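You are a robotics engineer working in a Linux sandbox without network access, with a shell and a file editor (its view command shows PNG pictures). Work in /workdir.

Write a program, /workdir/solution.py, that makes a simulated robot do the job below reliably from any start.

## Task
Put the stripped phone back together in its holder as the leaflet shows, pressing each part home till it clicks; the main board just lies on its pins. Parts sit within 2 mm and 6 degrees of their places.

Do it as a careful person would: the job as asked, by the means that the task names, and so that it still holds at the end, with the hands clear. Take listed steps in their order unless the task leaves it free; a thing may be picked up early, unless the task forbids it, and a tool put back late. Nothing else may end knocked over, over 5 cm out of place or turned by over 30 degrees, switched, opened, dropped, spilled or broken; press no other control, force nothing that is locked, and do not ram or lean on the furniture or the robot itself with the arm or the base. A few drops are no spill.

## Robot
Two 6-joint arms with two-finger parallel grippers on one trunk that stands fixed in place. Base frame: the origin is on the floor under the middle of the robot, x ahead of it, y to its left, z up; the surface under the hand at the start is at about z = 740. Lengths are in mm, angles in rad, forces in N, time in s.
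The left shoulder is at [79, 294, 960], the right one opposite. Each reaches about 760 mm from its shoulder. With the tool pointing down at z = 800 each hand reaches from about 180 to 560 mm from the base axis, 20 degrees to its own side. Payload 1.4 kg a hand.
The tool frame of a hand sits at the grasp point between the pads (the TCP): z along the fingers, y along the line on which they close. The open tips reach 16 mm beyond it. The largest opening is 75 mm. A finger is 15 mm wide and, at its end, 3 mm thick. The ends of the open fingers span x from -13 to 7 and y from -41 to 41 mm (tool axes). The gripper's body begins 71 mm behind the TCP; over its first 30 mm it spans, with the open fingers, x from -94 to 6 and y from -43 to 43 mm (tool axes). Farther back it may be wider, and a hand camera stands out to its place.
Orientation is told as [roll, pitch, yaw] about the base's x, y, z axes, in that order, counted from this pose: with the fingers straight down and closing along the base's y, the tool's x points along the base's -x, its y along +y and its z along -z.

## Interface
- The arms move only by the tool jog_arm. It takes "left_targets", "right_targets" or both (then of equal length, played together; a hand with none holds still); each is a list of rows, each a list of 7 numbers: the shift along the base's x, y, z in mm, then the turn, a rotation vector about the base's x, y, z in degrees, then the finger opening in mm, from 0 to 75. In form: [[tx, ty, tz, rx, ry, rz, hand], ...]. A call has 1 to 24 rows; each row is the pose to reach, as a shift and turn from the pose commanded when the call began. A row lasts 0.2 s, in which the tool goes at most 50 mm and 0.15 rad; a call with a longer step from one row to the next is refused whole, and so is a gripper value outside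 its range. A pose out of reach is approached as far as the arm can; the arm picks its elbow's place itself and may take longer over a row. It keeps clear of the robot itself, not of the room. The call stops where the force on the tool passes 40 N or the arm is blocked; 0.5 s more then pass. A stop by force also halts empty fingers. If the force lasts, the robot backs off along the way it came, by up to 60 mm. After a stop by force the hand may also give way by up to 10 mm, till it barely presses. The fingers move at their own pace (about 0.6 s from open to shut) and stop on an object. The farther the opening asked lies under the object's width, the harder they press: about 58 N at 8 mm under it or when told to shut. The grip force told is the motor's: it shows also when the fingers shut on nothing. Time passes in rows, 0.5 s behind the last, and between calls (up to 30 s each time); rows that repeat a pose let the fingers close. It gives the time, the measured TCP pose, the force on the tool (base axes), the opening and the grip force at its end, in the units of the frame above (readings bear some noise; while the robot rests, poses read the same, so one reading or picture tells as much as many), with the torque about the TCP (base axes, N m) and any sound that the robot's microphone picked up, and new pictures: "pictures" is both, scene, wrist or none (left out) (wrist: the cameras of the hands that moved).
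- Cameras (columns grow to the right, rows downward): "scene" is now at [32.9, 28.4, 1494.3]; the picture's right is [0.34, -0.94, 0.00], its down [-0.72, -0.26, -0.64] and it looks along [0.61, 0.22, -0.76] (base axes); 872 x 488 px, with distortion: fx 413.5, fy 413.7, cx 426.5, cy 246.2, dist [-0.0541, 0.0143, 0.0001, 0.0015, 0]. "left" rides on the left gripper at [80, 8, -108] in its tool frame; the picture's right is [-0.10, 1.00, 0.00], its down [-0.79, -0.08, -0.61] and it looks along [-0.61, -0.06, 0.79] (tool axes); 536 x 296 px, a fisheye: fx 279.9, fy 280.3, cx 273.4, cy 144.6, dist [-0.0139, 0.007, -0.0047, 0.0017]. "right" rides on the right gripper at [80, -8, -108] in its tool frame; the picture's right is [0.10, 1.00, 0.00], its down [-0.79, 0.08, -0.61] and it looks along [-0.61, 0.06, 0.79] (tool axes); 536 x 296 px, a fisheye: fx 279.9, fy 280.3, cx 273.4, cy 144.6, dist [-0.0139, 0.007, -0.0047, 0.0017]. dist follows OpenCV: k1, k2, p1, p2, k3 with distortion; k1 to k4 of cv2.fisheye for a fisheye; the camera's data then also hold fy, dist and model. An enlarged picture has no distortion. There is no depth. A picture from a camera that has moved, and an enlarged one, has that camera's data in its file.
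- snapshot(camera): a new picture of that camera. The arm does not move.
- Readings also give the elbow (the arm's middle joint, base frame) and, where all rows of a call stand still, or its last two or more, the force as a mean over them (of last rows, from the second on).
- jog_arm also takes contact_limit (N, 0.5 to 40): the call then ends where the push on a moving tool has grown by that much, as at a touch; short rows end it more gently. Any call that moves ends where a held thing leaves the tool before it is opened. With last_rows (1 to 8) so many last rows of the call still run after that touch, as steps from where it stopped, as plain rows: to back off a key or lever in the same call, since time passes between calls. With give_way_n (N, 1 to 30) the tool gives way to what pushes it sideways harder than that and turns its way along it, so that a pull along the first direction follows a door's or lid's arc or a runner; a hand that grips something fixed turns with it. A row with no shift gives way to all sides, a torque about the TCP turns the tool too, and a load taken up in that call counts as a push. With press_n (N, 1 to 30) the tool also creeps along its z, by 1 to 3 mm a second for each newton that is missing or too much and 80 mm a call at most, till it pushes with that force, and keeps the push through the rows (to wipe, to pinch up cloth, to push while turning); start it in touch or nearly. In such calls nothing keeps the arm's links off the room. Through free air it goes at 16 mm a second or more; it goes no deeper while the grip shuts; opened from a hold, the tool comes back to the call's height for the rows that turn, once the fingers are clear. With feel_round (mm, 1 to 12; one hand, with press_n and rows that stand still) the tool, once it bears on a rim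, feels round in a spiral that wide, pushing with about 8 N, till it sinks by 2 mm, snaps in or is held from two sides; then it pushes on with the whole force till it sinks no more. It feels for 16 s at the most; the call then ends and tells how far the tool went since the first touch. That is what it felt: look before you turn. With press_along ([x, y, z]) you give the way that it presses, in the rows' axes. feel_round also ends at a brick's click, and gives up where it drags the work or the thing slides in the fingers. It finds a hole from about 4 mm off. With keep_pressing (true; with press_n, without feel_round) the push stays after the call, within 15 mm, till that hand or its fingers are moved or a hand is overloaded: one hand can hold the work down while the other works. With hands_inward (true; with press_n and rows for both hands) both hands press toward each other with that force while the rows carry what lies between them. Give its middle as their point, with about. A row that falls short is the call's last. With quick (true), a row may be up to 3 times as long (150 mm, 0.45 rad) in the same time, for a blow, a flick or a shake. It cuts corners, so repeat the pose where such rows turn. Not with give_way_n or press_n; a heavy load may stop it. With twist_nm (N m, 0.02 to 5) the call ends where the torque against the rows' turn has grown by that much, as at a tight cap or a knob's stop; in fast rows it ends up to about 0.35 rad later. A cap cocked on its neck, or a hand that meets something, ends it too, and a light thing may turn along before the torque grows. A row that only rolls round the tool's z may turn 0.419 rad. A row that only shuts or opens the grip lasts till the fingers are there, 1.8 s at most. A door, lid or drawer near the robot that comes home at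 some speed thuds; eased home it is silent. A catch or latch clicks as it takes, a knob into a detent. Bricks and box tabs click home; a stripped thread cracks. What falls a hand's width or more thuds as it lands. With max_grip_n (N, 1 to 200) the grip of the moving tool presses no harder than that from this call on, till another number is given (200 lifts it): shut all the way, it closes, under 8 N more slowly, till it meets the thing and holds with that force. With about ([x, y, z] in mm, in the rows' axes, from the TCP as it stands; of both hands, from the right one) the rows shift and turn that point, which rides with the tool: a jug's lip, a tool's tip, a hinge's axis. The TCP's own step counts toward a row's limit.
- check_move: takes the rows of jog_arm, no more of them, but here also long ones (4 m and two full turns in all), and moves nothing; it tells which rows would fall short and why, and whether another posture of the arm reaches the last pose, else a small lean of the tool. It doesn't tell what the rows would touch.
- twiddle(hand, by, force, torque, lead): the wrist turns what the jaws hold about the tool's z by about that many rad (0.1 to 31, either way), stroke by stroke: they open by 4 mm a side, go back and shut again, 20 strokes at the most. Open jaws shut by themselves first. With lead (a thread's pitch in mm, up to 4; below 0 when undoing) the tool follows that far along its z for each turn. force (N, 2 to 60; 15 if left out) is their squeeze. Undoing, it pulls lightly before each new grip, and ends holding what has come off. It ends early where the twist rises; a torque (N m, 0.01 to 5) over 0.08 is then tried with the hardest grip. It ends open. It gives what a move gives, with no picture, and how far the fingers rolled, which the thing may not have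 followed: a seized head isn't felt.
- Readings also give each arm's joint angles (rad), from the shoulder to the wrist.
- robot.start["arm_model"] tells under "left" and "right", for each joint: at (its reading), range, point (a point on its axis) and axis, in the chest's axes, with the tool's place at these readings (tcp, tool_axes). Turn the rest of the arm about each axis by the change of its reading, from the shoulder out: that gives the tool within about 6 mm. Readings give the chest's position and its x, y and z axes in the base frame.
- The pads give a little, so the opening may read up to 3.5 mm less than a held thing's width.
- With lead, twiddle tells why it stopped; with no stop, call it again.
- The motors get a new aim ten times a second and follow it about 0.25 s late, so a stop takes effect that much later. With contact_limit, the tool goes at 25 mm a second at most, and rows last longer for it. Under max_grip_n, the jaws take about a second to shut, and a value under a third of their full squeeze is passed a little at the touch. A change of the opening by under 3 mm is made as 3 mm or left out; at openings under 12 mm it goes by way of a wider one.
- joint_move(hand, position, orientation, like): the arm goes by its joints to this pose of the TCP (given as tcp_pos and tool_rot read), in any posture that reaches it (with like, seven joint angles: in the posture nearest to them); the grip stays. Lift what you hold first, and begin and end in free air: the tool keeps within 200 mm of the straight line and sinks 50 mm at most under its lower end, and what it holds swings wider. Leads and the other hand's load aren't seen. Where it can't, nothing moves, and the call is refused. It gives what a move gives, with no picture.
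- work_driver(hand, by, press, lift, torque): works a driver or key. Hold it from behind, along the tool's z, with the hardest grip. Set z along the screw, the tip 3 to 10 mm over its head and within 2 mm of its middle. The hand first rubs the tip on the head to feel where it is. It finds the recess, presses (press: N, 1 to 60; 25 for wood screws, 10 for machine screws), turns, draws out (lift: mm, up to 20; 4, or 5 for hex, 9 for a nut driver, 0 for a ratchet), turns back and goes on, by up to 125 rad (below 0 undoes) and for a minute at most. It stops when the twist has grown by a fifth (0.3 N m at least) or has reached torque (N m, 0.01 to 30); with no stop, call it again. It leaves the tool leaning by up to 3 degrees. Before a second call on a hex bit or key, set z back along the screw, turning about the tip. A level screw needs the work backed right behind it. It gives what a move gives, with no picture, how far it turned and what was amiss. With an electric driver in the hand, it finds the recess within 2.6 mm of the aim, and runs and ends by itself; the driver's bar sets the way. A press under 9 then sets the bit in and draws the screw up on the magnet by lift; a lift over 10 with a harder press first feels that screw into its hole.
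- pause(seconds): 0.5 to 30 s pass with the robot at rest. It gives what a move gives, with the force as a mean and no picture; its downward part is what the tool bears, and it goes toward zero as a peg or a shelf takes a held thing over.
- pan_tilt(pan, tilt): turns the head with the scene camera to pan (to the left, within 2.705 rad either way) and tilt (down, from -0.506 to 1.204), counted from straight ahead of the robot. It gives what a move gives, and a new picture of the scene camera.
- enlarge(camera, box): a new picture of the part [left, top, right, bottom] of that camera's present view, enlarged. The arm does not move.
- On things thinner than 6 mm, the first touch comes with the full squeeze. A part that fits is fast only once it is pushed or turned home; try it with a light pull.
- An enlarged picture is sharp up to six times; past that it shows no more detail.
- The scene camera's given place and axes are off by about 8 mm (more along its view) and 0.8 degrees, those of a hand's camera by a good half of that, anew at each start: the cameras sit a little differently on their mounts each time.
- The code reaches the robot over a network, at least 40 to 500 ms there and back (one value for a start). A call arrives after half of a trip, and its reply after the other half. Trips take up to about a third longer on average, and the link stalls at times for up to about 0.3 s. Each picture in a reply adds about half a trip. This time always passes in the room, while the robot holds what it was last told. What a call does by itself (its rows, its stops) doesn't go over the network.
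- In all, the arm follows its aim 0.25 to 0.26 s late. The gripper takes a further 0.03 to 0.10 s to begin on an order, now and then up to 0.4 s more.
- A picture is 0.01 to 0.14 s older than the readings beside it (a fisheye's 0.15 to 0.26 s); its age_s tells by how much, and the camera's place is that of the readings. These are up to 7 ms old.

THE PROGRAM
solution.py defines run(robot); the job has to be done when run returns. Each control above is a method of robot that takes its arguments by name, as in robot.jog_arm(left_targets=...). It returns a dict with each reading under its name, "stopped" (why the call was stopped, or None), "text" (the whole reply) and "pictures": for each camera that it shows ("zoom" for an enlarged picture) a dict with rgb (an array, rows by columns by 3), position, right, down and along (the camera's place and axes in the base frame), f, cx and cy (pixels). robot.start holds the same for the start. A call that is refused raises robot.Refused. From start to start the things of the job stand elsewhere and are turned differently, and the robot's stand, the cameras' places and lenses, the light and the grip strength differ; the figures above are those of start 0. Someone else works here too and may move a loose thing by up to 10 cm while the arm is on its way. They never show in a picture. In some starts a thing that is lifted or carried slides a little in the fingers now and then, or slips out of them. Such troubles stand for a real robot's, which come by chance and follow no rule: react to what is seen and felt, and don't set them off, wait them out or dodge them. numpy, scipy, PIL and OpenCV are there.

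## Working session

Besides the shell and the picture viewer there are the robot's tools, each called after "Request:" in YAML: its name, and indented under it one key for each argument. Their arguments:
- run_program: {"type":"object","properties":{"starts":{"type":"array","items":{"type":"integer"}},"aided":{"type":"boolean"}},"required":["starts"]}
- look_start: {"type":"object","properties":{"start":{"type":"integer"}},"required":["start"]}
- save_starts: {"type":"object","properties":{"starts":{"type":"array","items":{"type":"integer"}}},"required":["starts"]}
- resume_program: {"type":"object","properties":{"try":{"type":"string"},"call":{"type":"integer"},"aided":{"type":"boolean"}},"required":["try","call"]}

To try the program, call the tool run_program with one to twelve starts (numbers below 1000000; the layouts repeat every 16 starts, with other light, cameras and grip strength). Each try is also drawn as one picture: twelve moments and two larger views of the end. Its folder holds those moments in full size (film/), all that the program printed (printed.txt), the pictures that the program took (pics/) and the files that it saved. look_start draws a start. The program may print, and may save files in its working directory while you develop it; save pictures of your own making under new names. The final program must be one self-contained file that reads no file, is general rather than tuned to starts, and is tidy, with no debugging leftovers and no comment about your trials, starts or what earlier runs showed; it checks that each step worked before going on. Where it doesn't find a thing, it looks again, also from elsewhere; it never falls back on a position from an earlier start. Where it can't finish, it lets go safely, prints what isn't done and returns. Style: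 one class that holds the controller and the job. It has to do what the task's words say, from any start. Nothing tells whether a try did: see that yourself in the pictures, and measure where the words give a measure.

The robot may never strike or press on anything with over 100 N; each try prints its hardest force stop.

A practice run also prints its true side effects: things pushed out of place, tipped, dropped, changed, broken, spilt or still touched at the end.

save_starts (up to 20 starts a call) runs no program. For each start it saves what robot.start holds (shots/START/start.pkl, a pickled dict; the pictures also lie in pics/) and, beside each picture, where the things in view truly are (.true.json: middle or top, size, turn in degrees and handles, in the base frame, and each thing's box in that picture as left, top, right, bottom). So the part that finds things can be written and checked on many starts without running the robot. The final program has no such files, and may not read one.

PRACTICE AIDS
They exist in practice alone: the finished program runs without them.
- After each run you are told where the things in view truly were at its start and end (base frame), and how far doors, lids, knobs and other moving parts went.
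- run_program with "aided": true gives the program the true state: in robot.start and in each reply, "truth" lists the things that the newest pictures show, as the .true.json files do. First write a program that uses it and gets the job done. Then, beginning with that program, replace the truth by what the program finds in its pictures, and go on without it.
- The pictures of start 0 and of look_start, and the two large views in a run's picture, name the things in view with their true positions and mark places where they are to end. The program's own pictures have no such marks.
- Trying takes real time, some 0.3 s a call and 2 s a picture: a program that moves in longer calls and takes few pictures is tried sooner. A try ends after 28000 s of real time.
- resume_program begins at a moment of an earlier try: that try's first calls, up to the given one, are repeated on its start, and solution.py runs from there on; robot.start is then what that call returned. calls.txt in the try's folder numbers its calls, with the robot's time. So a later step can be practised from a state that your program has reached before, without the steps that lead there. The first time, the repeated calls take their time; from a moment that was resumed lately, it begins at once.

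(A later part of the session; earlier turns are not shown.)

```bash
cd /workdir && cat p2.py p3.py
```

```text
# ------------------------------------------------------------------------------------------ vision

def view_of(picture):
    """An enlarged picture as a pinhole view."""
    return Record(rgb=cv2.GaussianBlur(picture["rgb"].astype(np.float32), (0, 0), 0.8), f=picture["f"],
                  centre=np.array([picture["cx"], picture["cy"]]), size=np.array(picture["rgb"].shape[1::-1]),
                  given=camera_of(picture))


def camera_of(picture):
    return axes_at([picture["right"], picture["down"], picture["along"]], picture["position"])


def project(view, points):
    return points[..., :2] / np.maximum(points[..., 2:], 5) * view.f + view.centre


def inside(view, spots, margin=5):
    return ((spots > margin) & (spots < view.size - margin)).all(-1)


def render(scene, rays):
    """What the camera's rays meet among (model, pose) pairs: its depth, pair, solid, material and tone."""
    met = Record(depth=np.full(len(rays), 1e6), pair=np.full(len(rays), -1), solid=np.zeros(len(rays), int),
                 material=np.zeros(len(rays), int), shade=np.zeros(len(rays)))
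    for index, (model, place) in enumerate(scene):
        back = inv(place)
        depth, solid, level = trace(model, back[None, :3, 3], rays @ back[:3, :3].T)
        near = depth < met.depth
        met.depth[near], met.pair[near], met.solid[near] = depth[near], index, solid[near]
        met.material[near], met.shade[near] = model.materials[solid[near]], model.shade * (1 - level[near])
    met.tone = TONES[met.material] - np.outer(met.shade, [1, 0, 0])
    return met


def samples_of(view, place, edges, counts):
    """Points on edges that are in the picture, with their spots and normals there and how a twist moves them."""
    edge = np.repeat(np.arange(len(counts)), counts)
    share = (np.arange(len(edge)) - (np.cumsum(counts) - counts)[edge] + 0.5) / counts[edge]
    along = edges[edge, 1] - edges[edge, 0]
    points = edges[edge, 0] + along * share[:, None]
    seen = apply(place, points)
    spots = project(view, seen)
    normals = (project(view, apply(place, points + 1e-3 * along)) - spots)[:, ::-1] * [-1, 1]
    normals /= norm(normals, axis=1, keepdims=True) + 1e-12
    scale = view.f / seen[:, 2]
    pull = np.c_[normals, -(normals * seen[:, :2]).sum(1) / seen[:, 2]] @ place[:3, :3] * scale[:, None]
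    samples = Record(edge=edge, points=points, depth=seen[:, 2], spots=spots, normals=normals, scale=scale,
                     slopes=np.c_[pull, np.cross(points, pull)])
    return only(samples, inside(view, spots) & (seen[:, 2] > 30))


def only(record, kept):
    return Record(**{key: value[kept] for key, value in vars(record).items()})


def outline(view, model, place, others=()):
    """Samples of the model's edges that show, each with the step in tone that is expected across it."""
    ends = project(view, apply(place, model.edges))
    counts = np.clip(norm(ends[:, 1] - ends[:, 0], axis=1) / 8 + 0.82, 0, 80).astype(int)
    samples = samples_of(view, place, model.edges, counts)
    sides = [render([(model, place), *others],
                    np.c_[(samples.spots + way * samples.normals - view.centre) / view.f, np.ones(len(samples.edge))])
             for way in (-0.4, 0.4)]
    own = [(side.pair == 0) & (side.solid == model.owners[samples.edge]) & (np.abs(side.depth - samples.depth) < 0.8)
           for side in sides]
    hidden = [(side.depth < samples.depth - 0.8) | (MATERIALS[side.material] == "hand") for side in sides]
    samples.step = sides[1].tone - sides[0].tone
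    samples.unsure = (SHINY[sides[0].material] | SHINY[sides[1].material]) & (np.abs(samples.step[:, 0]) < 0.7)
    toward = inv(place)[:3, 3] - samples.points
    shaded = (model.feet[samples.edge] & (np.abs(sides[0].depth - sides[1].depth) < 0.6)
              & (toward[:, 2] < 0.9 * norm(toward, axis=1)))
    crease = own[0] & samples.unsure & (np.abs(samples.step[:, 0]) > 0.55)
    border = (own[0] != own[1]) & (norm(samples.step, axis=1) > 0.2)
    return only(samples, (crease | border) & ~hidden[0] & ~hidden[1] & ~shaded)


def finger_outline(view, opening, place):
    """Samples of the outlines of both fingers, for the tool at that place."""
    edges = np.array([stretch[:2] for stretch in FINGER_OUTLINE]) + [0, opening / 2, 0]
    samples = samples_of(view, place, np.vstack([edges, edges[:, ::-1] * [1, -1, 1]]),
                         np.array([stretch[2] for stretch in FINGER_OUTLINE] * 2))
    samples.step = np.tile([1.0, 0, 0], (len(samples.edge), 1))
    samples.unsure = np.zeros(len(samples.edge), bool)
    return samples


def profiles(view, samples, reach):
    """Across each sample: the offsets, the picture's slope there, and how well that is the expected step."""
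    offsets = np.arange(-reach - 1, reach + 1.1)
    lines = samples.spots[:, None] + offsets[:, None] * samples.normals[:, None]
    aside = samples.normals[:, None, ::-1] * [1, -1]
    colours = sum(pixels(view.rgb, lines + way * aside) for way in (-2, 0, 2)) / 3
    tone = tones(colours)
    change = tone[:, 2:] - tone[:, :-2]
    way = samples.step * ~np.outer(samples.unsure, [True, False, False])
    free = 0.5 * samples.unsure
    match = (change @ way[..., None])[..., 0] + np.abs(change[..., 0]) * free[:, None]
    return offsets[1:-1], colours[:, 2:] - colours[:, :-2], match / np.hypot(norm(way, axis=1), free)[:, None]


def sweep(view, samples, spread, reach):
    """The twist within that spread that lays the samples best on edges, sought three directions at a time."""
    offsets, _, match = profiles(view, samples, reach)
    match = np.clip(match, 0, 0.15) + 0.1 * np.clip(match, 0, 1)
    match = cv2.GaussianBlur(match, (2 * (reach // 4) + 1, 1), reach / 12 + 0.3)
    root = np.linalg.cholesky(spread)
    _, sizes, ways = np.linalg.svd(samples.slopes @ root, full_matrices=False)
    ways = ways @ root.T * np.minimum(3, 0.7 * reach * np.sqrt(len(match)) / (sizes + 1e-9))[:, None]
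    grid = np.mgrid[-1:1:17j, -1:1:17j, -1:1:13j].reshape(3, -1).T
    best = np.zeros(6)
    for first, span in ((0, 1), (3, 1), (0, 0.3), (2, 0.4)):
        twists = best + span * grid @ ways[first:first + 3]
        index = np.clip(np.rint(twists @ samples.slopes.T - offsets[0]).astype(int), 0, len(offsets) - 1)
        score = match[np.arange(len(match)), index].mean(1)
        best = twists[np.argmax(score * (1 - 0.01 * ((twists @ inv(spread)) * twists).sum(1)))]
    return best


def edge_offsets(view, samples, reach):
    """Where the edge near each sample lies, and whether there is one."""
    offsets, slope, match = profiles(view, samples, reach + 1)
    rows = np.arange(len(match))
    peak = (match * np.exp(-0.5 * (offsets / reach) ** 2))[:, 1:-1].argmax(1) + 1
    found = match[rows, peak] > 0.04
    height = (slope @ slope[rows, peak][..., None])[..., 0]
    for _ in range(2):
        peak = np.clip(peak + height[rows[:, None], peak[:, None] + [-1, 0, 1]].argmax(1) - 1, 1, len(offsets) - 2)
    before, top, after = (height[rows, peak + k] for k in (-1, 0, 1))
    found &= (top >= before) & (top >= after)
    return offsets[peak] + 0.5 * (before - after) / np.minimum(before - 2 * top + after, -1e-9), found


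def fit(view, sampler, guess, spread):
    """Fit the edges that the sampler gives for a pose to the picture, near a guess with that covariance.
    Gives the pose, its covariance, and the share and number of the samples that agree."""
    result = Record(place=guess, prior=spread, spread=spread, share=0.0, count=0)
    samples = sampler(guess)
    if len(samples.edge) < 12:
        return result
    reach = min(60, 3 * np.sqrt(np.mean((samples.slopes @ spread) * samples.slopes) * 6))
    place, narrowing = guess, 1.0
    while reach * narrowing > 5 and len(samples.edge) >= 12:
        place = place @ motion(sweep(view, samples, spread * narrowing ** 2, int(reach * narrowing) + 2))
        samples = sampler(place)
        narrowing *= 0.4
    prior = np.diag(np.r_[np.zeros(6), 4.0])
    prior[:6, :6] = inv(spread)
    unit = max(1, 0.18 * np.median(samples.scale)) if len(samples.edge) else 1
    for stage, reach in enumerate(np.rint(unit * np.array([4.5, 3, 3]))):
        if len(samples.edge) < 12:
            return result
        offsets, found = edge_offsets(view, samples, reach)
        matrix = np.c_[samples.slopes, -np.tanh(3 * samples.step[:, 0]) * ~samples.unsure]
        start = np.r_[twist_of(inv(place) @ guess), 0]
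        noise = 0.25 + np.bincount(samples.edge)[samples.edge] * ((0.04 * samples.scale) ** 2 + 0.02)
        change = np.zeros(7)
        for width in (1, 0.6, 0.4, 0.3, 0.3, 0.3):
            weights = found / (1 + ((offsets - matrix @ change) / (width * reach)) ** 2) ** 2 / noise
            information = matrix.T * weights @ matrix
            change = solve(information + prior, matrix.T @ (weights * offsets) + prior @ start)
        place = place @ motion(change[:6])
        agree = found & (np.abs(offsets - matrix @ change) < 1.2 * unit)
        samples = sampler(place) if stage == 0 else moved(samples, change[:6])
    return Record(place=place, prior=spread, spread=inv(information + prior)[:6, :6], share=agree.mean(),
                  count=len(agree))


def moved(samples, twist):
    samples.spots = samples.spots + samples.normals * (samples.slopes @ twist)[:, None]
    return samples


def search(view, item, middle, span, swing=np.pi, count=1):
    """The likeliest poses of an item that lies on the level of a pose, within a span of it: the picture is
    laid flat on the item's top and matched with a drawing of the item, turned all ways."""
    cell = min(item.size[:2].mean() / 20, 2.5)
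    half = int(norm(item.size[:2]) / 2 / cell + 7)
    level = middle @ pose(z=item.size[2])

    def grid(nx, ny):
        y, x = np.mgrid[-ny:ny + 1, -nx:nx + 1] * cell
        return apply(level, np.dstack([x, y, 0 * x]))

    steps = (np.array(span) / cell).astype(int)
    spots = project(view, grid(*steps + half))
    blur = 0.35 * cell * view.f / level[2, 3]
    flat = cv2.GaussianBlur(tones(pixels(cv2.GaussianBlur(view.rgb, (0, 0), blur), spots)), (0, 0), 0.6)
    slope = np.array(np.gradient(flat, axis=(0, 1))) * inside(view, spots, 2)[..., None]
    slope /= np.sqrt((slope ** 2).sum((0, 3), keepdims=True) + 0.05 ** 2)
    feature = -(np.gradient(slope[0], axis=0) + np.gradient(slope[1], axis=1)).astype(np.float32)
    rays = grid(half, half).reshape(-1, 3)
    best = np.zeros(2 * steps[::-1] + 1, np.float32)
    angles = np.zeros_like(best)
    swing = min(swing, np.pi / item.turns) if item.turns else 0
    for angle in np.linspace(-swing, swing, 2 * int(np.ceil(swing / 0.132)) + 1):
        met = render([(item.model, middle @ pose(yaw=angle))], rays)
        for gleam in (0.4, -0.5) if SHINY[item.model.materials[0]] else (0,):
            drawing = met.tone - TONES[0] + np.outer(SHINY[met.material], [gleam, 0, 0])
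            drawing = cv2.GaussianBlur(drawing.reshape(2 * half + 1, -1, 3).astype(np.float32), (0, 0), 0.7)
            weight = np.sqrt((np.array(np.gradient(drawing, axis=(0, 1))) ** 2).sum((0, 3))).sum()
            score = cv2.matchTemplate(feature, drawing, cv2.TM_CCORR) / weight
            angles[score > best] = angle
            best = np.maximum(best, score)
    found = []
    for _ in range(count):
        _, score, _, (x, y) = cv2.minMaxLoc(best)
        found.append((score, middle @ pose(*(np.array([x, y]) - steps) * cell, 0, angles[y, x])))
        cv2.circle(best, (x, y), 8, 0, -1)
    return found


# -------------------------------------------------------------------------------------- kinematics

JOINTS = [0, 1, 3, 4, 5, 6]
SHOULDER = np.arange(6) == 1
STIFFNESS = np.array([80, 80, 85, 16, 8, 8]) * 1e3
FRICTION = np.array([[17, 60, 32, 21, 18, 21], [17, 47, 30, 21, 18, 21]]) * 1e-3
SCATTER = np.array([1.5, 4.0, 6.0, 2.8, 1.8, 1.6]) * 1e-3
PULSE_SHARE = np.array([0.42, 0.62, 0.58, 0.42, 0.37, 0.37])
SLIDING_SHARE = np.array([0.3, 0.5, 0.4, 0.55, 0.55, 0.5])


def forward(arm, angles):
    """The tool's pose in the base frame, and the twist of the TCP for each joint."""
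    chain, axes, points = arm.chest, [], []
    for axis, point, turn in zip(arm.axes, arm.points, angles - arm.zero):
        axes.append(chain[:3, :3] @ axis)
        points.append(apply(chain, point))
        step = motion([0, 0, 0, *axis * turn])
        step[:3, 3] = point - step[:3, :3] @ point
        chain = chain @ step
    tool = chain @ arm.tool
    return tool, np.vstack([np.cross(axes, tool[:3, 3] - points).T, np.transpose(axes)])


def shift_and_turn(start, end):
    return np.r_[end[:3, 3] - start[:3, 3], twist_of(end @ inv(start))[3:]]


def backward(arm, target, angles=(0.3, 0.8, 1.3, 0.8, 1.57, 0)):
    """The joint angles for a pose in the base frame, or None."""
    angles, weights = np.array(angles, float), np.repeat([1, 200], 3)
    for _ in range(40):
        tool, jacobian = forward(arm, angles)
        error, jacobian = weights * shift_and_turn(tool, target), jacobian * weights[:, None]
        if norm(error) < 0.01:
            return angles
        step = solve(jacobian.T @ jacobian + 20 * np.eye(6), jacobian.T @ error)
        angles = angles + step * min(1, 0.4 / np.abs(step).max())
        angles[2] = max(angles[2], 0.05)
    return None


def leeway(arm, angles):
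    """How far the joints are from their limits and the elbow from being straight."""
    if angles is None:
        return -1.0
    return min((angles - arm.range[:, 0]).min(), (arm.range[:, 1] - angles).min(), (angles[2] - 0.25) / 3.2)


def tool_read(reading, name):
    turn = Rotation.from_euler("xyz", reading[name + "_tool_rot"]).as_matrix() @ np.diag([-1, 1, -1])
    return axes_at(turn.T, reading[name + "_tcp_pos"])
```

```bash
cd /workdir && sed -n 1,380p p4.py
```

```text
# ------------------------------------------------------------------------------------------ the job

SAFE = 38.0
HOVER = 16.0
PARKED = np.array([-0.3, 0.05, 1.8, 1.25, 1.57, -0.3])
WOBBLE = variances(0.7, 0.7, 0.7, 0.004, 0.004, 0.004)
STEPS_FOR_A_PART = 30


class Trouble(Exception):
    """A step has not worked."""


class PhoneAssembly:
    """Finds the parts, and puts them into the phone one by one.

    A Kalman filter holds the phone's place in the base frame and, for each arm, the offsets of its joints, of its
    camera, and what remains near its present posture. Every picture of a thing at a known height corrects it.
    """

    def __init__(self, robot):
        self.robot = robot
        self.reading = robot.start
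        self.arms = [self.new_arm(name, 4 + 18 * k) for k, name in enumerate(("left", "right"))]
        self.frames = {name: np.array(picture["rgb"].shape[1::-1]) for name, picture in robot.start["pictures"].items()}
        self.pans = [0.0, 0.2, -0.2]
        self.state = np.zeros(40)
        self.spread = variances(12, 12, 12, 0.02, *np.repeat([0.035, 0.035, 0.8, 0.006, 0.7, 0.004] * 2, 3))
        self.landmark = None
        self.head_error = np.eye(4)
        self.adrift = True
        self.bench = []
        self.places = {}
        self.vague = set()
        self.misses = []
        self.plan = None
        self.clicks = 0
        self.presses = 0
        self.done = []

    def new_arm(self, name, first):
        model, picture = self.reading["arm_model"][name], self.reading["pictures"][name]
        zero = np.array(model["at"])[JOINTS]
        return Record(name=name, side=1 if name == "right" else -1, zero=zero, range=np.array(model["range"])[JOINTS],
                      axes=np.array(model["axis"])[JOINTS], points=np.array(model["point"])[JOINTS],
                      tool=axes_at(model["tool_axes"], model["tcp"]),
                      chest=axes_at(self.reading["chest axes"], self.reading["chest position"]),
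                      lens=Record(f=picture["f"], centre=np.array([picture["cx"], picture["cy"]])),
                      mount=inv(tool_read(self.reading, name)) @ camera_of(picture),
                      offsets=slice(first, first + 6), slack=slice(first + 6, first + 12),
                      local=slice(first + 12, first + 18),
                      command=zero, angles=zero, opening=min(75.0, self.reading[name + "_opening"]),
                      friction=FRICTION.copy(), calibrated=False, load=None)

    # -- the whole job

    def run(self):
        try:
            for name in PARTS:
                self.assemble(name)
        except Trouble as trouble:
            print(f"Given up: {trouble}. Not fitted: {', '.join(name for name in PARTS if name not in self.done)}.")
        else:
            print("The phone is back together.")
        finally:
            self.stand_clear()

    def assemble(self, name):
        """Take the step that the state of things calls for, till the part is home."""
        self.clicks, self.presses, self.misses = 0, 0, []
        for step in itertools.count():
            if name in self.done:
                return
            if step == STEPS_FOR_A_PART:
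                raise Trouble(f"the {name} does not go home")
            try:
                self.next_step(name)
            except (Trouble, LinAlgError) as trouble:
                print(f"With the {name}: {trouble}.")

    def next_step(self, name):
        untried = [arm for arm in self.arms if not arm.calibrated]
        if self.adrift:
            self.survey()
        elif untried:
            self.calibrate(untried[0])
        elif self.plan and self.plan.arm.load:
            self.deliver(self.plan.arm)
        elif name not in self.places:
            self.find(name)
        elif self.worth_pressing(name):
            self.press_home(self.plan.arm, name)
        else:
            self.pick(name)

    def worth_pressing(self, name):
        return name not in self.vague and self.in_guides(name) and self.presses < 3

    def stand_clear(self):
        """Lay down what is still held, and take the hands away."""
        for arm in self.arms * 2:
            try:
                if arm.load:
                    self.set_down(arm, arm.load.origin)
                self.park(arm)
            except Trouble as trouble:
                print(f"In standing clear: {trouble}.")

    # -- where things are

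    def tool(self, arm, angles=None, change=0):
        state = self.state + change
        angles = arm.angles if angles is None else angles
        flange = forward(arm, angles + state[arm.offsets])[0]
        return inv(pose(*state[:4])) @ flange @ motion(state[arm.slack] + state[arm.local])

    def camera(self, arm, change=0):
        return self.tool(arm, change=change) @ arm.mount

    def offset(self, arm, held, goal):
        return twist_of(inv(goal) @ self.tool(arm) @ held)

    def angles_for(self, arm, tool):
        flange = pose(*self.state[:4]) @ tool @ inv(motion(self.state[arm.slack] + self.state[arm.local]))
        angles = backward(arm, flange)
        return None if angles is None else angles - self.state[arm.offsets]

    def within_reach(self, arm, tool):
        angles = self.angles_for(arm, tool)
        if leeway(arm, angles) < 0:
            raise Trouble("the place is out of reach")
        return angles

    def nearest(self, arm, tool, room=0.13):
        """The angles for that pose, drawn toward the shoulder as far as is needed to reach it."""
        inward = (apply(inv(pose(*self.state[:4])) @ arm.chest, arm.points[0]) - tool[:3, 3]) * [1, 1, 0]
        for share in np.arange(0, 0.4, 0.02):
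            angles = self.angles_for(arm, pose(*inward * share) @ tool)
            if leeway(arm, angles) > room:
                return angles
        raise Trouble("the place is out of reach")

    def width(self, arm):
        return self.reading[arm.name + "_opening"]

    def lowest(self, arm, angles):
        """The height of the lowest point of the hand and of what it holds."""
        points = hand_points(self.width(arm))
        if arm.load:
            points = np.vstack([points, self.corners(arm.load.name, arm.load.place)])
        return apply(self.tool(arm, angles), points)[:, 2].min()

    def raised(self, arm, angles, height):
        """These angles with the shoulder raised till nothing is under that height."""
        for _ in range(3):
            angles = angles - SHOULDER * max(0, height - self.lowest(arm, angles)) / 540
        return angles

    def corners(self, name, place, margin=0):
        size = PARTS[name].size
        return apply(place, prism(rect(0, 0, *size[:2] + 2 * margin), 0, size[2]))

    def things(self, but=None):
        """The holder and the parts, as (model, pose) pairs."""
        parts = [(PARTS[name].model, place) for name, place in self.places.items() if name != but]
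        return [(HOLDER.model, np.eye(4))] + parts

    def clearance(self, points, but=None):
        return min(gap(model, apply(inv(place), points)) for model, place in self.things(but) + self.bench)

    def ground(self, name, place, margin=-2):
        """The height of the highest thing under a part at that place."""
        reach = PARTS[name].size[:2] / 2 + margin
        x, y = np.meshgrid(*(np.linspace(-side, side, 3 + int(side / 3)) for side in reach))
        above = apply(levelled(place, 100), np.c_[x.ravel(), y.ravel(), np.zeros(x.size)])
        return 100 - min(trace(model, apply(inv(there), above), np.tile(-there[2, :3], (x.size, 1)))[0].min()
                         for model, there in self.things(name) + self.bench)

    def astray(self, name, place):
        """How far the corners of a part at that place are from their seat: sideways, and in height."""
        seat = PARTS[name].seat
        if PARTS[name].turns != 1:
            pitch = 2 * np.pi / (PARTS[name].turns or 360)
            seat = seat @ pose(yaw=pitch * np.rint(yaw_of(place) / pitch))
        errors = np.abs(self.corners(name, place) - self.corners(name, seat))[:4]
        return errors[:, :2].max(), errors[:, 2].max()

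    def in_guides(self, name):
        aside, above = self.astray(name, self.places[name])
        return aside < 1.7 and above < PARTS[name].mouth + 2.5

    # -- moving

    def play(self, arm, path, opening=None, **options):
        """Command these joint angles, one set to a row, with rows between where they lie far apart."""
        arm.opening = arm.opening if opening is None else float(np.clip(opening, 0, 75))
        path = [angles for start, end in zip([arm.command, *path], path)
                for angles in self.steps(arm, start, end, 3 if options.get("quick") else 1)]
        for first in range(0, len(path), 24):
            start, stretch = forward(arm, arm.command)[0], path[first:first + 24]
            rows = [[*shift_and_turn(start, forward(arm, angles)[0]) * np.repeat([1, 180 / np.pi], 3), arm.opening]
                    for angles in stretch]
            try:
                self.take(self.robot.jog_arm(**{arm.name + "_targets": np.array(rows).tolist()}, **options))
            except self.robot.Refused as refusal:
                raise Trouble(f"a move was refused ({refusal})")
            arm.command = arm.angles if self.reading["stopped"] else stretch[-1]
            if arm.load and self.width(arm) < arm.load.width - 4:
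                self.lose(arm.load.name, self.tool(arm) @ arm.load.place)
                arm.load = None
                raise Trouble("it has slipped out of the fingers")
            if self.reading["stopped"] and (arm.load or "left the tool" not in self.reading["stopped"]):
                raise Trouble(f"the {arm.name} arm was stopped")

    def take(self, reading):
        """Take in new readings; what was learned about a posture fades as the arm leaves it."""
        self.reading = reading
        self.clicks += str(reading.get("heard")).count("snap")
        for arm in self.arms:
            angles = backward(arm, tool_read(reading, arm.name), self.joints(arm))
            angles = self.joints(arm) if angles is None else angles
            kept = np.exp(-norm(angles - arm.angles) / 0.3)
            self.state[arm.local] *= kept
            self.spread[arm.local] *= kept
            self.spread[:, arm.local] *= kept
            self.spread[arm.local, arm.local] += (1 - kept ** 2) * WOBBLE
            arm.angles = angles

    def joints(self, arm):
        return np.array(self.reading[arm.name + "_joint angles"])[JOINTS]

    def steps(self, arm, start, end, pace=1):
        move = shift_and_turn(forward(arm, start)[0], forward(arm, end)[0])
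        size = max(norm(move[:3]) / 40, norm(move[3:]) / 0.125, np.abs(end - start).max() / 0.125)
        return ramp(start, end, int(size / pace) + 1)

    def move(self, arm, *corners, opening=None):
        """Go through these sets of angles, and in the end as much farther as friction holds the joints back."""
        corners = [arm.command, *corners]
        path = [angles for start, end in zip(corners, corners[1:]) if norm(end - start) > 1e-3
                for angles in self.steps(arm, start, end)]
        goal, way = corners[-1], np.zeros(6)
        for angles in [arm.angles, *path]:
            way = np.where(np.abs(goal - angles) > 0.012, np.sign(goal - angles), way)
        beyond = goal + SLIDING_SHARE * way * arm.friction[(way > 0).astype(int), np.arange(6)]
        self.play(arm, path + [beyond] * 2 + [goal], opening)

    def travel(self, arm, goal, opening=None):
        """Go to these angles over everything on the mat, with the other arm out of the way."""
        for other in self.arms:
            if other is not arm and goal is not PARKED:
                self.park(other)
        way = [arm.command, *self.steps(arm, arm.command, goal)]
        if self.bench:
            way = [self.raised(arm, angles, SAFE) for angles in way]
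        self.move(arm, *way, goal, opening=opening)

    def park(self, arm):
        if norm(arm.command - PARKED) > 0.01:
            self.travel(arm, PARKED)

    def lift(self, arm, height):
        """Raise the shoulder till the hand and its load are really that high."""
        for more in (10, 18, 26):
            if self.lowest(arm, arm.angles) < height:
                self.move(arm, self.raised(arm, arm.angles, height + more))

    def relax(self, arm):
        """Take the strain off the joints, so that their play rests in its middle."""
        if np.abs((arm.command - arm.angles) / FRICTION.mean(0)).max() > 0.12:
            self.play(arm, [arm.angles])

    def nudge(self, arm, step):
        """Turn joints by small steps with a pulse that just overcomes their friction, and learn how great that is."""
        rest, before, way = arm.angles, self.joints(arm), np.sign(step)
        kind = (way > 0).astype(int), np.arange(6)
        self.play(arm, [rest + way * arm.friction[kind] + step / PULSE_SHARE, rest], quick=True)
        gone = (self.joints(arm) - before) * way
        short = np.where(gone < 0.0015, np.abs(step) + 0.001, np.abs(step) - gone) * np.abs(way)
        arm.friction[kind] = np.clip(arm.friction[kind] + 0.8 * np.clip(short, -0.007, 0.007),
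                                     0.5 * FRICTION[kind], 2 * FRICTION[kind])

    def line_up(self, arm, held, goal, weights, tolerance, above=0.0):
        """Nudge a pose in the hand to a goal, or so far above it that lowering the shoulder takes it there.
        The weights say what each part of the error counts."""
        self.within_reach(arm, goal @ inv(held))
        for attempt in range(30):
            error, slope = slopes(lambda change: twist_of(inv(goal) @ self.tool(arm, arm.angles + change) @ held), 6)
            mix = np.eye(6)
            if above:
                mix[:, 2] -= slope[:, 1] / slope[2, 1] * (np.arange(6) != 2)
            mix *= np.array(weights)[:, None]
            error, slope = mix @ error - [0, 0, weights[2] * above, 0, 0, 0], mix @ slope
            if norm(error) < tolerance * (1 + attempt / 12):
                return
            options = []
            for chosen in list(itertools.product([False, True], repeat=6))[1:]:
                step, free = np.zeros(6), slope[:, chosen]
                step[list(chosen)] = -solve(free.T @ free + 60 * np.eye(sum(chosen)), free.T @ error)
                options.append((norm(error + slope @ step) ** 2 + 0.4 * norm(free * SCATTER[list(chosen)]) ** 2, step))
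            step = min(options, key=lambda option: option[0])[1]
            if np.abs(step).max() > 0.03:
                self.move(arm, arm.angles + step * np.where(SHOULDER & (step > 0), 0.6, 1))
            else:
                self.nudge(arm, step * np.where(SHOULDER & (step > 0), 0.8, 1))
        raise Trouble("the hand does not line up")

    def hover(self, arm, tool, height, opening=None):
        """Come to rest over a pose of the tool, with only the shoulder raised."""
        self.travel(arm, self.raised(arm, self.within_reach(arm, tool), height), opening)

    def touch_down(self, arm, held, goal, shake=True):
        """Lower the shoulder alone till the hand bears lightly, and shake the friction out of the wrist."""
        aim = arm.angles + SHOULDER * (arm.friction[1, 1] + 0.006 + self.offset(arm, held, goal)[2] / 500)
        ways = [[1, 0, 0, 1, 1, 1], [-1, 0, 0, 1, -1, -1], [1, 0, 0, -1, 1, -1], [-1, 0, 0, -1, -1, 1]]
        shaking = list(aim + arm.friction.mean(0) * [0.8, 0, 0, 1, 1, 1] * ways) if shake else []
        self.play(arm, ramp(arm.angles, aim, 5) + [aim] * 2 + shaking + [aim])
        self.unsettle(arm)

    def unsettle(self, arm):
        """A push bends the arm by more than its readings tell, and may shift the holder."""
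        self.spread[arm.local, arm.local] += 2 * WOBBLE
        self.spread[:4, :4] += variances(0.4, 0.4, 0, 0.003)

    def set_fingers(self, arm, opening):
        self.play(arm, [arm.command] * 3, opening)

    # -- looking

    def enlarge(self, camera, middle, width, height):
        limit = self.frames[camera]
        size = np.minimum([width, height], limit)
        corner = np.clip(middle - size / 2, 0, limit - size)
        reply = self.robot.enlarge(camera=camera, box=[int(value) for value in (*corner, *corner + size)])
        return view_of(reply["pictures"]["zoom"])

    def look(self, arm, points, widest=200):
        """An enlarged picture of these points from a hand's camera."""
        self.relax(arm)
        seen = apply(inv(self.camera(arm)), points)
        aside = norm(seen[:, :2], axis=1, keepdims=True)
        spots = seen[:, :2] / aside * np.arctan2(aside, seen[:, 2:]) * arm.lens.f + arm.lens.centre
        size = np.clip(np.ptp(spots, axis=0).max(), 90, widest)
        return self.enlarge(arm.name, (spots.min(0) + spots.max(0)) / 2, size, size)

    def scene_of(self, arm, but=None):
        """What may hide a part, or without a name the holder, from a hand's camera, in that camera's axes."""
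        back = inv(self.camera(arm))
        tool = back @ self.tool(arm)
        scene = [(model, back @ place) for model, place in self.things(but)[0 if but else 1:]]
        if arm.load and arm.load.name != but:
            scene.append((PARTS[arm.load.name].model, tool @ arm.load.place))
        return scene + hand_scene(tool, self.width(arm))

    def match(self, view, name, others, guess, *priors):
        """Fit a part, or without a name the holder; a later, wider prior counts where it fits clearly better."""
        model, best = PARTS.get(name, HOLDER).model, Record(share=-1)
        for prior in priors:
            if best.share < 0.85:
                result = fit(view, lambda place: outline(view, model, place, others), guess, prior)
                best = result if result.share > best.share + 0.1 else best
        return best

    def observe(self, arm, view, name, place, *owns, needed=0.6):
        """Fit a thing near a place that is known to within one of its own covariances.
        Corrects the filter, and gives the pose in the phone's axes; None if it is not there."""
        def mismatch(change, seen):
            return twist_of(inv(seen) @ inv(self.camera(arm, change)) @ place)

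        guess = inv(self.camera(arm)) @ place
        slope = slopes(lambda change: mismatch(change, guess), 40)[1]
        priors = [slope @ self.spread @ slope.T + own for own in owns]
        result = self.match(view, name, self.scene_of(arm, name), guess, *priors)
        if result.share < needed:
            return None
        gain = self.spread @ slope.T @ inv(result.prior)
        change = np.zeros(40)
        for _ in range(4):
```

```bash
cd /workdir && sed -n 380,760p p4.py; cat p5.py
```

```text
        for _ in range(4):
            change = gain @ (slope @ change - mismatch(change, result.place))
        self.state = self.state + change
        self.spread = self.spread - gain @ (result.prior - result.spread) @ gain.T
        return self.camera(arm) @ result.place

    def observe_holder(self, arm, view):
        for looseness in (0, 1):
            self.spread[:4, :4] += looseness * variances(2.5, 2.5, 0, 0.02)
            if self.observe(arm, view, None, np.eye(4), 1e-6 * np.eye(6)) is not None:
                return
        self.adrift = True
        raise Trouble("the holder is not where it was")

    def overview(self):
        """A picture of the mat from the head, with the holder's pose in it."""
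        for arm in self.arms:
            self.park(arm)
        self.take(self.robot.pan_tilt(pan=self.pans[0], tilt=0.97))
        view = view_of(self.reading["pictures"]["scene"])
        table = inv(view.given) @ pose(500, 0, 740 - MAT)
        holder = search(view, HOLDER, table, (220, 320))[0][1]
        scale = view.f / holder[2, 3]
        view = self.enlarge("scene", project(view, holder[:3, 3]), 640 * scale, 360 * scale)
        seated = [(PARTS[name].model, holder @ self.places[name]) for name in self.done]
        result = self.match(view, None, seated, holder, variances(4, 4, 14, 0.015, 0.015, 0.06))
        if result.share < 0.55:
            self.pans.append(self.pans.pop(0))
            raise Trouble("the holder is not to be seen")
        return view, result.place

    def survey(self):
        """Find the holder with the scene camera: the first time with all parts, later to follow where it went."""
        view, holder = self.overview()
        self.landmark = pose(*(view.given @ holder)[:3, 3], yaw_of(view.given @ holder))
        if not self.bench:
            self.state[:4] = *self.landmark[:3, 3], yaw_of(self.landmark)
            self.take_stock(view, holder)
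        shift = levelled(inv(pose(*self.state[:4])) @ self.head_error @ self.landmark, 0)
        if norm(twist_of(shift) * [1, 1, 0, 0, 0, 80]) > 4:
            moved = pose(*self.state[:4]) @ shift
            self.state[:4] = *moved[:3, 3], yaw_of(moved)
            self.spread[:4, :4] += variances(2, 2, 0, 0.015)
            self.bench = [(model, inv(shift) @ place) for model, place in self.bench]
            self.places = {name: place if self.in_guides(name) else inv(shift) @ place
                           for name, place in self.places.items()}
        self.adrift = False
        return view, holder

    def take_stock(self, view, holder):
        """Find the parts: the cover lies on the mat, the others on stands a little smaller than they are."""
        self.bench = [(BENCH, np.eye(4))]
        for name in sorted(PARTS, key=lambda name: SHINY[PARTS[name].model.materials].all()):
            level = MAT if name == "back cover" else STAND
            for _, place in search(view, PARTS[name], holder @ pose(z=level), (290, 150), count=6):
                place = inv(holder) @ place
                if all(apart(place, other) > 15 for other in self.places.values()):
                    self.places[name] = place
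                    if level == STAND:
                        stand = prism(rect(0, 0, *0.8 * PARTS[name].size[:2]), MAT - STAND, 0)
                        self.bench.append((build((stand, "mat")), place))
                    break

    def lose(self, name, place):
        """A part is gone from that place."""
        self.places.pop(name, None)
        self.misses.append(place)

    def find(self, name):
        """Seek a part all over the bench, and note the likeliest place that has not been tried."""
        view, holder = self.survey()
        eye, options = inv(holder)[:3, 3], []
        for score, place in search(view, PARTS[name], holder @ pose(z=STAND), (310, 170), count=8):
            place = self.rested(name, inv(holder) @ place, eye)
            if all(apart(place, other) > 5 for other in self.places.values()):
                options.append((score * 0.75 ** sum(apart(place, miss) < 10 for miss in self.misses[1:]), place))
        if len(self.misses) % 3 == 0 and self.misses:
            options = [(1, levelled(self.misses[0], self.ground(name, self.misses[0])))]
        if not options:
            self.pans.append(self.pans.pop(0))
            raise Trouble("it is not to be seen")
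        self.places[name] = max(options, key=lambda option: option[0])[1]
        self.vague.add(name)

    def rested(self, name, place, eye):
        """That pose, moved along the line of sight from above till it lies on something."""
        ray = (place[:3, 3] - eye) / (place[2, 3] - eye[2])
        for z in np.arange(10, MAT - 8, -2):
            there = pose(*ray * (z - place[2, 3])) @ place
            if self.ground(name, there) > z - 1:
                break
        return levelled(there, z)

    def spot(self, arm, name):
        """Measure where a part lies with a hand's camera; if it is not just where it was thought, seek it nearby."""
        item, place = PARTS[name], self.places[name]
        if name not in self.vague:
            turn, tilted = 0.04 if item.turns else 1e-3, tilt_of(place) > 0.03
            own = variances(2, 2, 1, 0.05, 0.05, turn) if tilted else variances(2, 2, 0.2, 0.004, 0.004, turn)
            found = self.observe(arm, self.look(arm, self.corners(name, place, 8)), name, place, own)
            if found is not None:
                return found
        view, camera = self.look(arm, self.corners(name, place, 30)), self.camera(arm)
        self.vague.discard(name)
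        for _, guess in search(view, item, inv(camera) @ levelled(place, place[2, 3]), (35, 35), count=3):
            found = self.observe(arm, view, name, camera @ guess, self.loosely(name, guess, 6), needed=0.65)
            if found is not None:
                ground = self.ground(name, found)
                return levelled(found, ground) if tilt_of(found) < 0.1 and abs(found[2, 3] - ground) < 2 else found
        self.lose(name, place)
        raise Trouble("it is not where it was")

    def loosely(self, name, seen, along):
        """The covariance of a part that may lie aslant, and that much nearer to the camera or farther."""
        ray = inv(seen)[:3, 3] / norm(seen[:3, 3])
        spread = variances(1.5, 1.5, 1.5, 0.15, 0.15, 0.08 if PARTS[name].turns else 1e-3)
        spread[:3, :3] += along ** 2 * np.outer(ray, ray)
        return spread

    def seen_in_hand(self, arm, view):
        load = arm.load
        result = self.match(view, load.name, self.scene_of(arm, load.name), inv(arm.mount) @ load.place,
                            load.spread, load.spread + load.slide)
        if result.share < 0.4:
            raise Trouble("it is not clear how it sits in the fingers")
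        return arm.mount @ result.place

    def check_load(self, arm, view):
        """Measure how the part sits in the fingers; if it seems to have slid, look again before another background."""
        load, place = arm.load, self.seen_in_hand(arm, view)
        if differ(load.place, place, load.spread):
            self.lift(arm, self.lowest(arm, arm.angles) + 3)
            view = self.look(arm, self.corners(load.name, self.tool(arm) @ place, 10))
            first, place = place, self.seen_in_hand(arm, view)
            if differ(load.place, place, load.spread) and differ(first, place, load.spread):
                raise Trouble("it is not clear how it sits in the fingers")
        load.place = place

    def look_over(self, arm, name):
        """Look at a part's seat, and at the part if it is in the fingers."""
        points = self.corners(name, PARTS[name].seat, 15)
        if arm.load:
            points = np.vstack([points, self.corners(name, self.tool(arm) @ arm.load.place, 3)])
        view = self.look(arm, points, 230)
        self.observe_holder(arm, view)
        if arm.load:
            self.check_load(arm, view)
        return view

    def inspect(self, arm, name):
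        """See how a part lies at its seat."""
        view, place = self.look_over(arm, name), self.places[name]
        own = variances(0.8, 0.8, 1.2, 0.05, 0.05, 0.035 if PARTS[name].turns else 1e-3)
        found = self.observe(arm, view, name, levelled(place, PARTS[name].seat[2, 3] + 1), own, 7 * own, needed=0.5)
        if found is None:
            self.vague.add(name)
            raise Trouble("it is not to be seen in its seat")
        self.places[name] = found

    def calibrate(self, arm):
        """Find how the hand's camera sits from the fingers, and the joints' offsets from views of the holder."""
        self.travel(arm, self.nearest(arm, fingers_at((arm.side * 170, -85, 50), arm.side * -1.0, -0.4, 0)), 66)
        view = self.look(arm, apply(self.tool(arm), [[6, -48, 20], [6, 48, 20], [-40, 0, -22]]))
        result = fit(view, lambda place: finger_outline(view, self.width(arm), place), inv(arm.mount),
                     carried(variances(4, 4, 6, 0.008, 0.008, 0.008), arm.mount))
        if result.share < 0.8:
            raise Trouble("the fingers are not to be seen")
        arm.mount = inv(result.place)
        for number, (y, z, turn, lean) in enumerate([(-35, 60, -1.2, -0.5), (-35, 45, 0.4, 0.3), (10, 30, 0, 0.55)]):
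            self.travel(arm, self.nearest(arm, fingers_at((0, y, z), arm.side * turn, lean, 0)), 75)
            view = self.look(arm, stack(rect(0, 0, 70, 150), 0))
            if number == 0:
                holder = self.camera(arm) @ search(view, HOLDER, inv(self.camera(arm)), (50, 50), 0.14)[0][1]
                self.absorb(arm, inv(holder) @ self.tool(arm))
            self.observe_holder(arm, view)
        self.head_error = pose(*self.state[:4]) @ inv(self.landmark)
        arm.calibrated = True

    def absorb(self, arm, tool):
        """Move the state, without making it surer, so that the tool has about that pose."""
        for _ in range(3):
            error, slope = slopes(lambda change: twist_of(inv(tool) @ self.tool(arm, change=change)), 40)
            own = variances(1, 1, 10, 0.05, 0.05, 0.05)
            self.state = self.state - self.spread @ slope.T @ solve(slope @ self.spread @ slope.T + own, error)

    # -- planning

    def grasps(self, name):
        """The ways to hold a part, the best first: the more the hand leans back, the better its camera looks down."""
        item, found = PARTS[name], []
        for lean, arm, quarter in itertools.product(np.radians(np.arange(-34, 45, 4)), self.arms, range(4)):
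            turn, width = quarter * np.pi / 2, item.size[quarter % 2]
            frame = pose(z=item.size[2], yaw=turn) @ pose(y=-item.back)
            if width < 66:
                found.append(Record(arm=arm, turn=turn, lean=lean, width=width, frame=frame, cost=lean + 0.5 * abs(lean),
                                    tool=frame @ fingers_at((0, 0, 0), 0, lean, item.grip)))
        return found

    def strain(self, name, grasp, place, spare=3):
        """What it costs to be near the end of the arm's reach, and near other things, with the part at that place."""
        room = leeway(grasp.arm, self.angles_for(grasp.arm, place @ grasp.tool))
        if room < 0.05:
            return np.inf
        clear = self.clearance(apply(place @ grasp.tool, hand_points(grasp.width + spare)), name)
        return 300 * max(0, 0.14 - room) ** 2 + 1.5 * max(0, 0.3 - clear)

    def best_way(self, name, grasps, start, goal):
        """The cheapest plan to take the part from a place to a goal."""
        turns, best = PARTS[name].turns or 8, Record(total=np.inf)
        for grasp in grasps:
            cost = grasp.cost + self.strain(name, grasp, goal @ pose(z=PARTS[name].mouth / 2)) if grasp.cost < best.total else np.inf
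            for number in range(turns):
                place = start @ pose(yaw=2 * np.pi * number / turns)
                total = cost + self.strain(name, grasp, place, 6) if cost < best.total else np.inf
                if total < best.total:
                    best = Record(**vars(grasp), start=place, goal=goal, total=total)
        return best

    def make_plan(self, name):
        """How to take a part to its seat, or else to a free place on the mat where it lies better."""
        seat, start, grasps = PARTS[name].seat, self.places[name], self.grasps(name)
        direct = self.best_way(name, grasps, start, seat)
        if direct.total < 1.6:
            return direct
        taking = [grasp for grasp in grasps if self.strain(name, grasp, start, 6) < 4]
        putting = [grasp for grasp in grasps if self.strain(name, grasp, seat @ pose(z=PARTS[name].mouth / 2)) < 4]
        options = [(direct.total, direct)]
        for stop in self.free_places(name):
            first = self.best_way(name, taking, start, stop)
            if first.total < np.inf:
                second = min(self.best_way(name, putting, stop, seat).total, 6 + 3 * abs(yaw_of(stop)))
                options.append((0.5 + max(first.total, 0) + max(second, 0) + abs(yaw_of(stop)) / 4, first))
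        total, plan = min(options, key=lambda option: option[0])
        if total == np.inf:
            self.lose(name, start)
            raise Trouble("it is out of reach")
        return plan

    def free_places(self, name):
        """For each way round, the few free places on the mat that lie nearest to a part."""
        mat = self.bench[0][1]
        spots = [mat @ pose(x, y, MAT) for x in range(-220, 221, 20) for y in range(-80, 61, 20)]
        spots.sort(key=lambda spot: apart(spot, self.places[name]))
        for yaw in np.radians(np.arange(-180, 180, 20)):
            turned = (pose(*spot[:3, 3], yaw) for spot in spots[:40])
            yield from itertools.islice((place for place in turned if self.ground(name, place, 7) < MAT + 1), 2)

    # -- the steps

    def pick(self, name):
        plan = self.plan = self.make_plan(name)
        arm, item, place = plan.arm, PARTS[name], plan.start
        roomy = self.clearance(apply(place @ plan.tool, hand_points(plan.width + 14)), name) > 0.5
        height = self.corners(name, place)[:, 2].max() + (24 if name in self.vague else 14)
        self.places[name] = place
        self.hover(arm, place @ plan.tool, height, plan.width + (14 if roomy else 6))
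        place = self.places[name] = self.spot(arm, name)
        if np.abs(self.corners(name, place) - self.corners(name, plan.start)).max() > 12 or self.worth_pressing(name):
            return
        held, goal = inv(plan.tool) @ plan.frame, place @ plan.frame
        across = 0.4 if roomy else 0.7
        self.line_up(arm, held, goal, [across, 0.5, 0.05, 8, 10, 10], 1.0, above=12)
        self.line_up(arm, held, goal, [across, 0.5, 0.9, 8, 10, 10], 0.7)
        self.relax(arm)
        self.close_on(arm, name)
        sits = held @ inv(motion(self.offset(arm, held, goal) * [0, 1, 1, 1, 0, 0])) @ inv(plan.frame)
        spread = variances(0.25, 0.6, 0.6, 0.04, 0.02, 0.01 if item.turns else 1e-3)
        slide = variances(0.3, 2.5, 2, 0.25, 0.1, 0.03 if item.turns else 1e-3)
        arm.load = Record(name=name, place=sits, spread=carried(spread, plan.frame), slide=carried(slide, plan.frame),
                          width=self.width(arm), origin=self.places.pop(name), goal=plan.goal, tries=0)
        self.presses, self.misses = 0, []

    def close_on(self, arm, name):
        """Shut the fingers slowly, so that the part stays level, and then firmly."""
        self.play(arm, [arm.command] * 5, 0, max_grip_n=7)
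        self.play(arm, [arm.command] * 3, 0, max_grip_n=22)
        if not -2.5 < self.width(arm) - self.plan.width < 1.5:
            self.set_fingers(arm, max(self.width(arm), self.plan.width) + 6)
            self.lift(arm, self.corners(name, self.places[name])[:, 2].max() + 5)
            raise Trouble("the fingers did not take it squarely")

    def deliver(self, arm):
        """Take the part to its goal; if that fails again and again, put it back to take it anew."""
        load = arm.load
        load.tries += 1
        if load.tries > 2:
            self.set_down(arm, load.origin)
        elif load.goal is not PARTS[load.name].seat:
            self.set_down(arm, load.goal)
        else:
            self.insert(arm, load.name)
            self.release(arm)
            if not self.clicks:
                self.inspect(arm, load.name)

    def set_down(self, arm, place):
        name, held = arm.load.name, inv(self.plan.tool)
        held[:3, 3] = arm.load.place[:3, 3]
        self.travel(arm, self.raised(arm, self.nearest(arm, place @ inv(held), 0), place[2, 3] + HOVER))
        with suppress(Trouble):
            self.line_up(arm, held, place, [0.4, 0.4, 0.1, 15, 15, 5], 1.0, above=6)
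        if arm.load:
            self.touch_down(arm, held, place, shake=False)
            self.release(arm)
            self.places[name] = levelled(self.places[name], place[2, 3])

    def insert(self, arm, name):
        """Line the part up over its seat and lower it, till it is seen to stand in its guides."""
        item = PARTS[name]
        mouth, reach = item.seat @ pose(z=item.mouth), item.size[:2] / 2
        weights = [1, 1, 0.12, reach[1], reach[0], norm(reach) if item.turns else 2]
        self.hover(arm, mouth @ inv(arm.load.place), item.seat[2, 3] + HOVER)
        self.look_over(arm, name)
        self.line_up(arm, arm.load.place, mouth, weights, 0.8, above=6)
        for allowed in (1.1, 1.2, 1.4, 1.6):
            self.look_over(arm, name)
            self.line_up(arm, arm.load.place, mouth, weights, 0.4, above=5)
            self.touch_down(arm, arm.load.place, item.seat)
            self.look_over(arm, name)
            if self.clicks or self.astray(name, self.tool(arm) @ arm.load.place)[0] < allowed:
                if item.clicks and not self.clicks:
                    self.push(arm, arm.load.place, item.seat, (12, 15))
                return
            self.lift(arm, mouth[2, 3] + 2)
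        raise Trouble("it does not find its guides")

    def release(self, arm):
        name, place = arm.load.name, self.tool(arm) @ arm.load.place
        self.places[name], arm.load = place, None
        self.set_fingers(arm, self.width(arm) + 5)
        self.lift(arm, self.corners(name, place)[:, 2].max() + 5)
        self.unsettle(arm)

    def press_home(self, arm, name):
        """Press the part till it clicks; one that does not click is only touched if it lies too high."""
        item = PARTS[name]
        if not item.clicks and self.astray(name, self.places[name])[1] < 1.2:
            self.done.append(name)
            return
        self.presses += 1
        if not self.clicks:
            self.press(arm, name, (12, 16, 19) if item.clicks else (4,))
        if self.clicks and item.clicks:
            self.places[name] = item.seat
            self.done.append(name)
            return
        self.inspect(arm, name)

    def press(self, arm, name, forces):
        """Press on the part's top with the fingertips."""
        item = PARTS[name]
        top = item.seat @ pose(z=item.size[2] + 1)
        held = inv(fingers_at((0, 0, 0), self.plan.turn, self.plan.lean, 0.01))
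        self.set_fingers(arm, 12 if item.size.max() >= 18 else 4)
        if norm(self.offset(arm, held, top)[:2]) > 20:
            self.hover(arm, top @ inv(held), top[2, 3] + 12)
        self.line_up(arm, held, top, [1, 1, 0.1, 5, 5, 2], 0.9, above=7)
        self.push(arm, held, top, forces)
        self.lift(arm, top[2, 3] + 5)

    def push(self, arm, held, goal, forces):
        """Touch down with a pose in the hand, and bear on it harder and harder till something clicks."""
        self.touch_down(arm, held, goal)
        rest, (tool, jacobian) = arm.command, forward(arm, arm.angles)
        give = jacobian.T @ np.r_[0, 0, -1, np.cross(tool[:3, :3] @ held[:3, 3], [0, 0, -1])] / STIFFNESS
        for force in forces:
            if not self.clicks:
                self.play(arm, ramp(arm.command, rest + force * give, 3) + [rest + force * give] * 2)
        self.play(arm, ramp(arm.command, rest, 2) + [arm.angles])
        self.unsettle(arm)


def run(robot):
    PhoneAssembly(robot).run()
```

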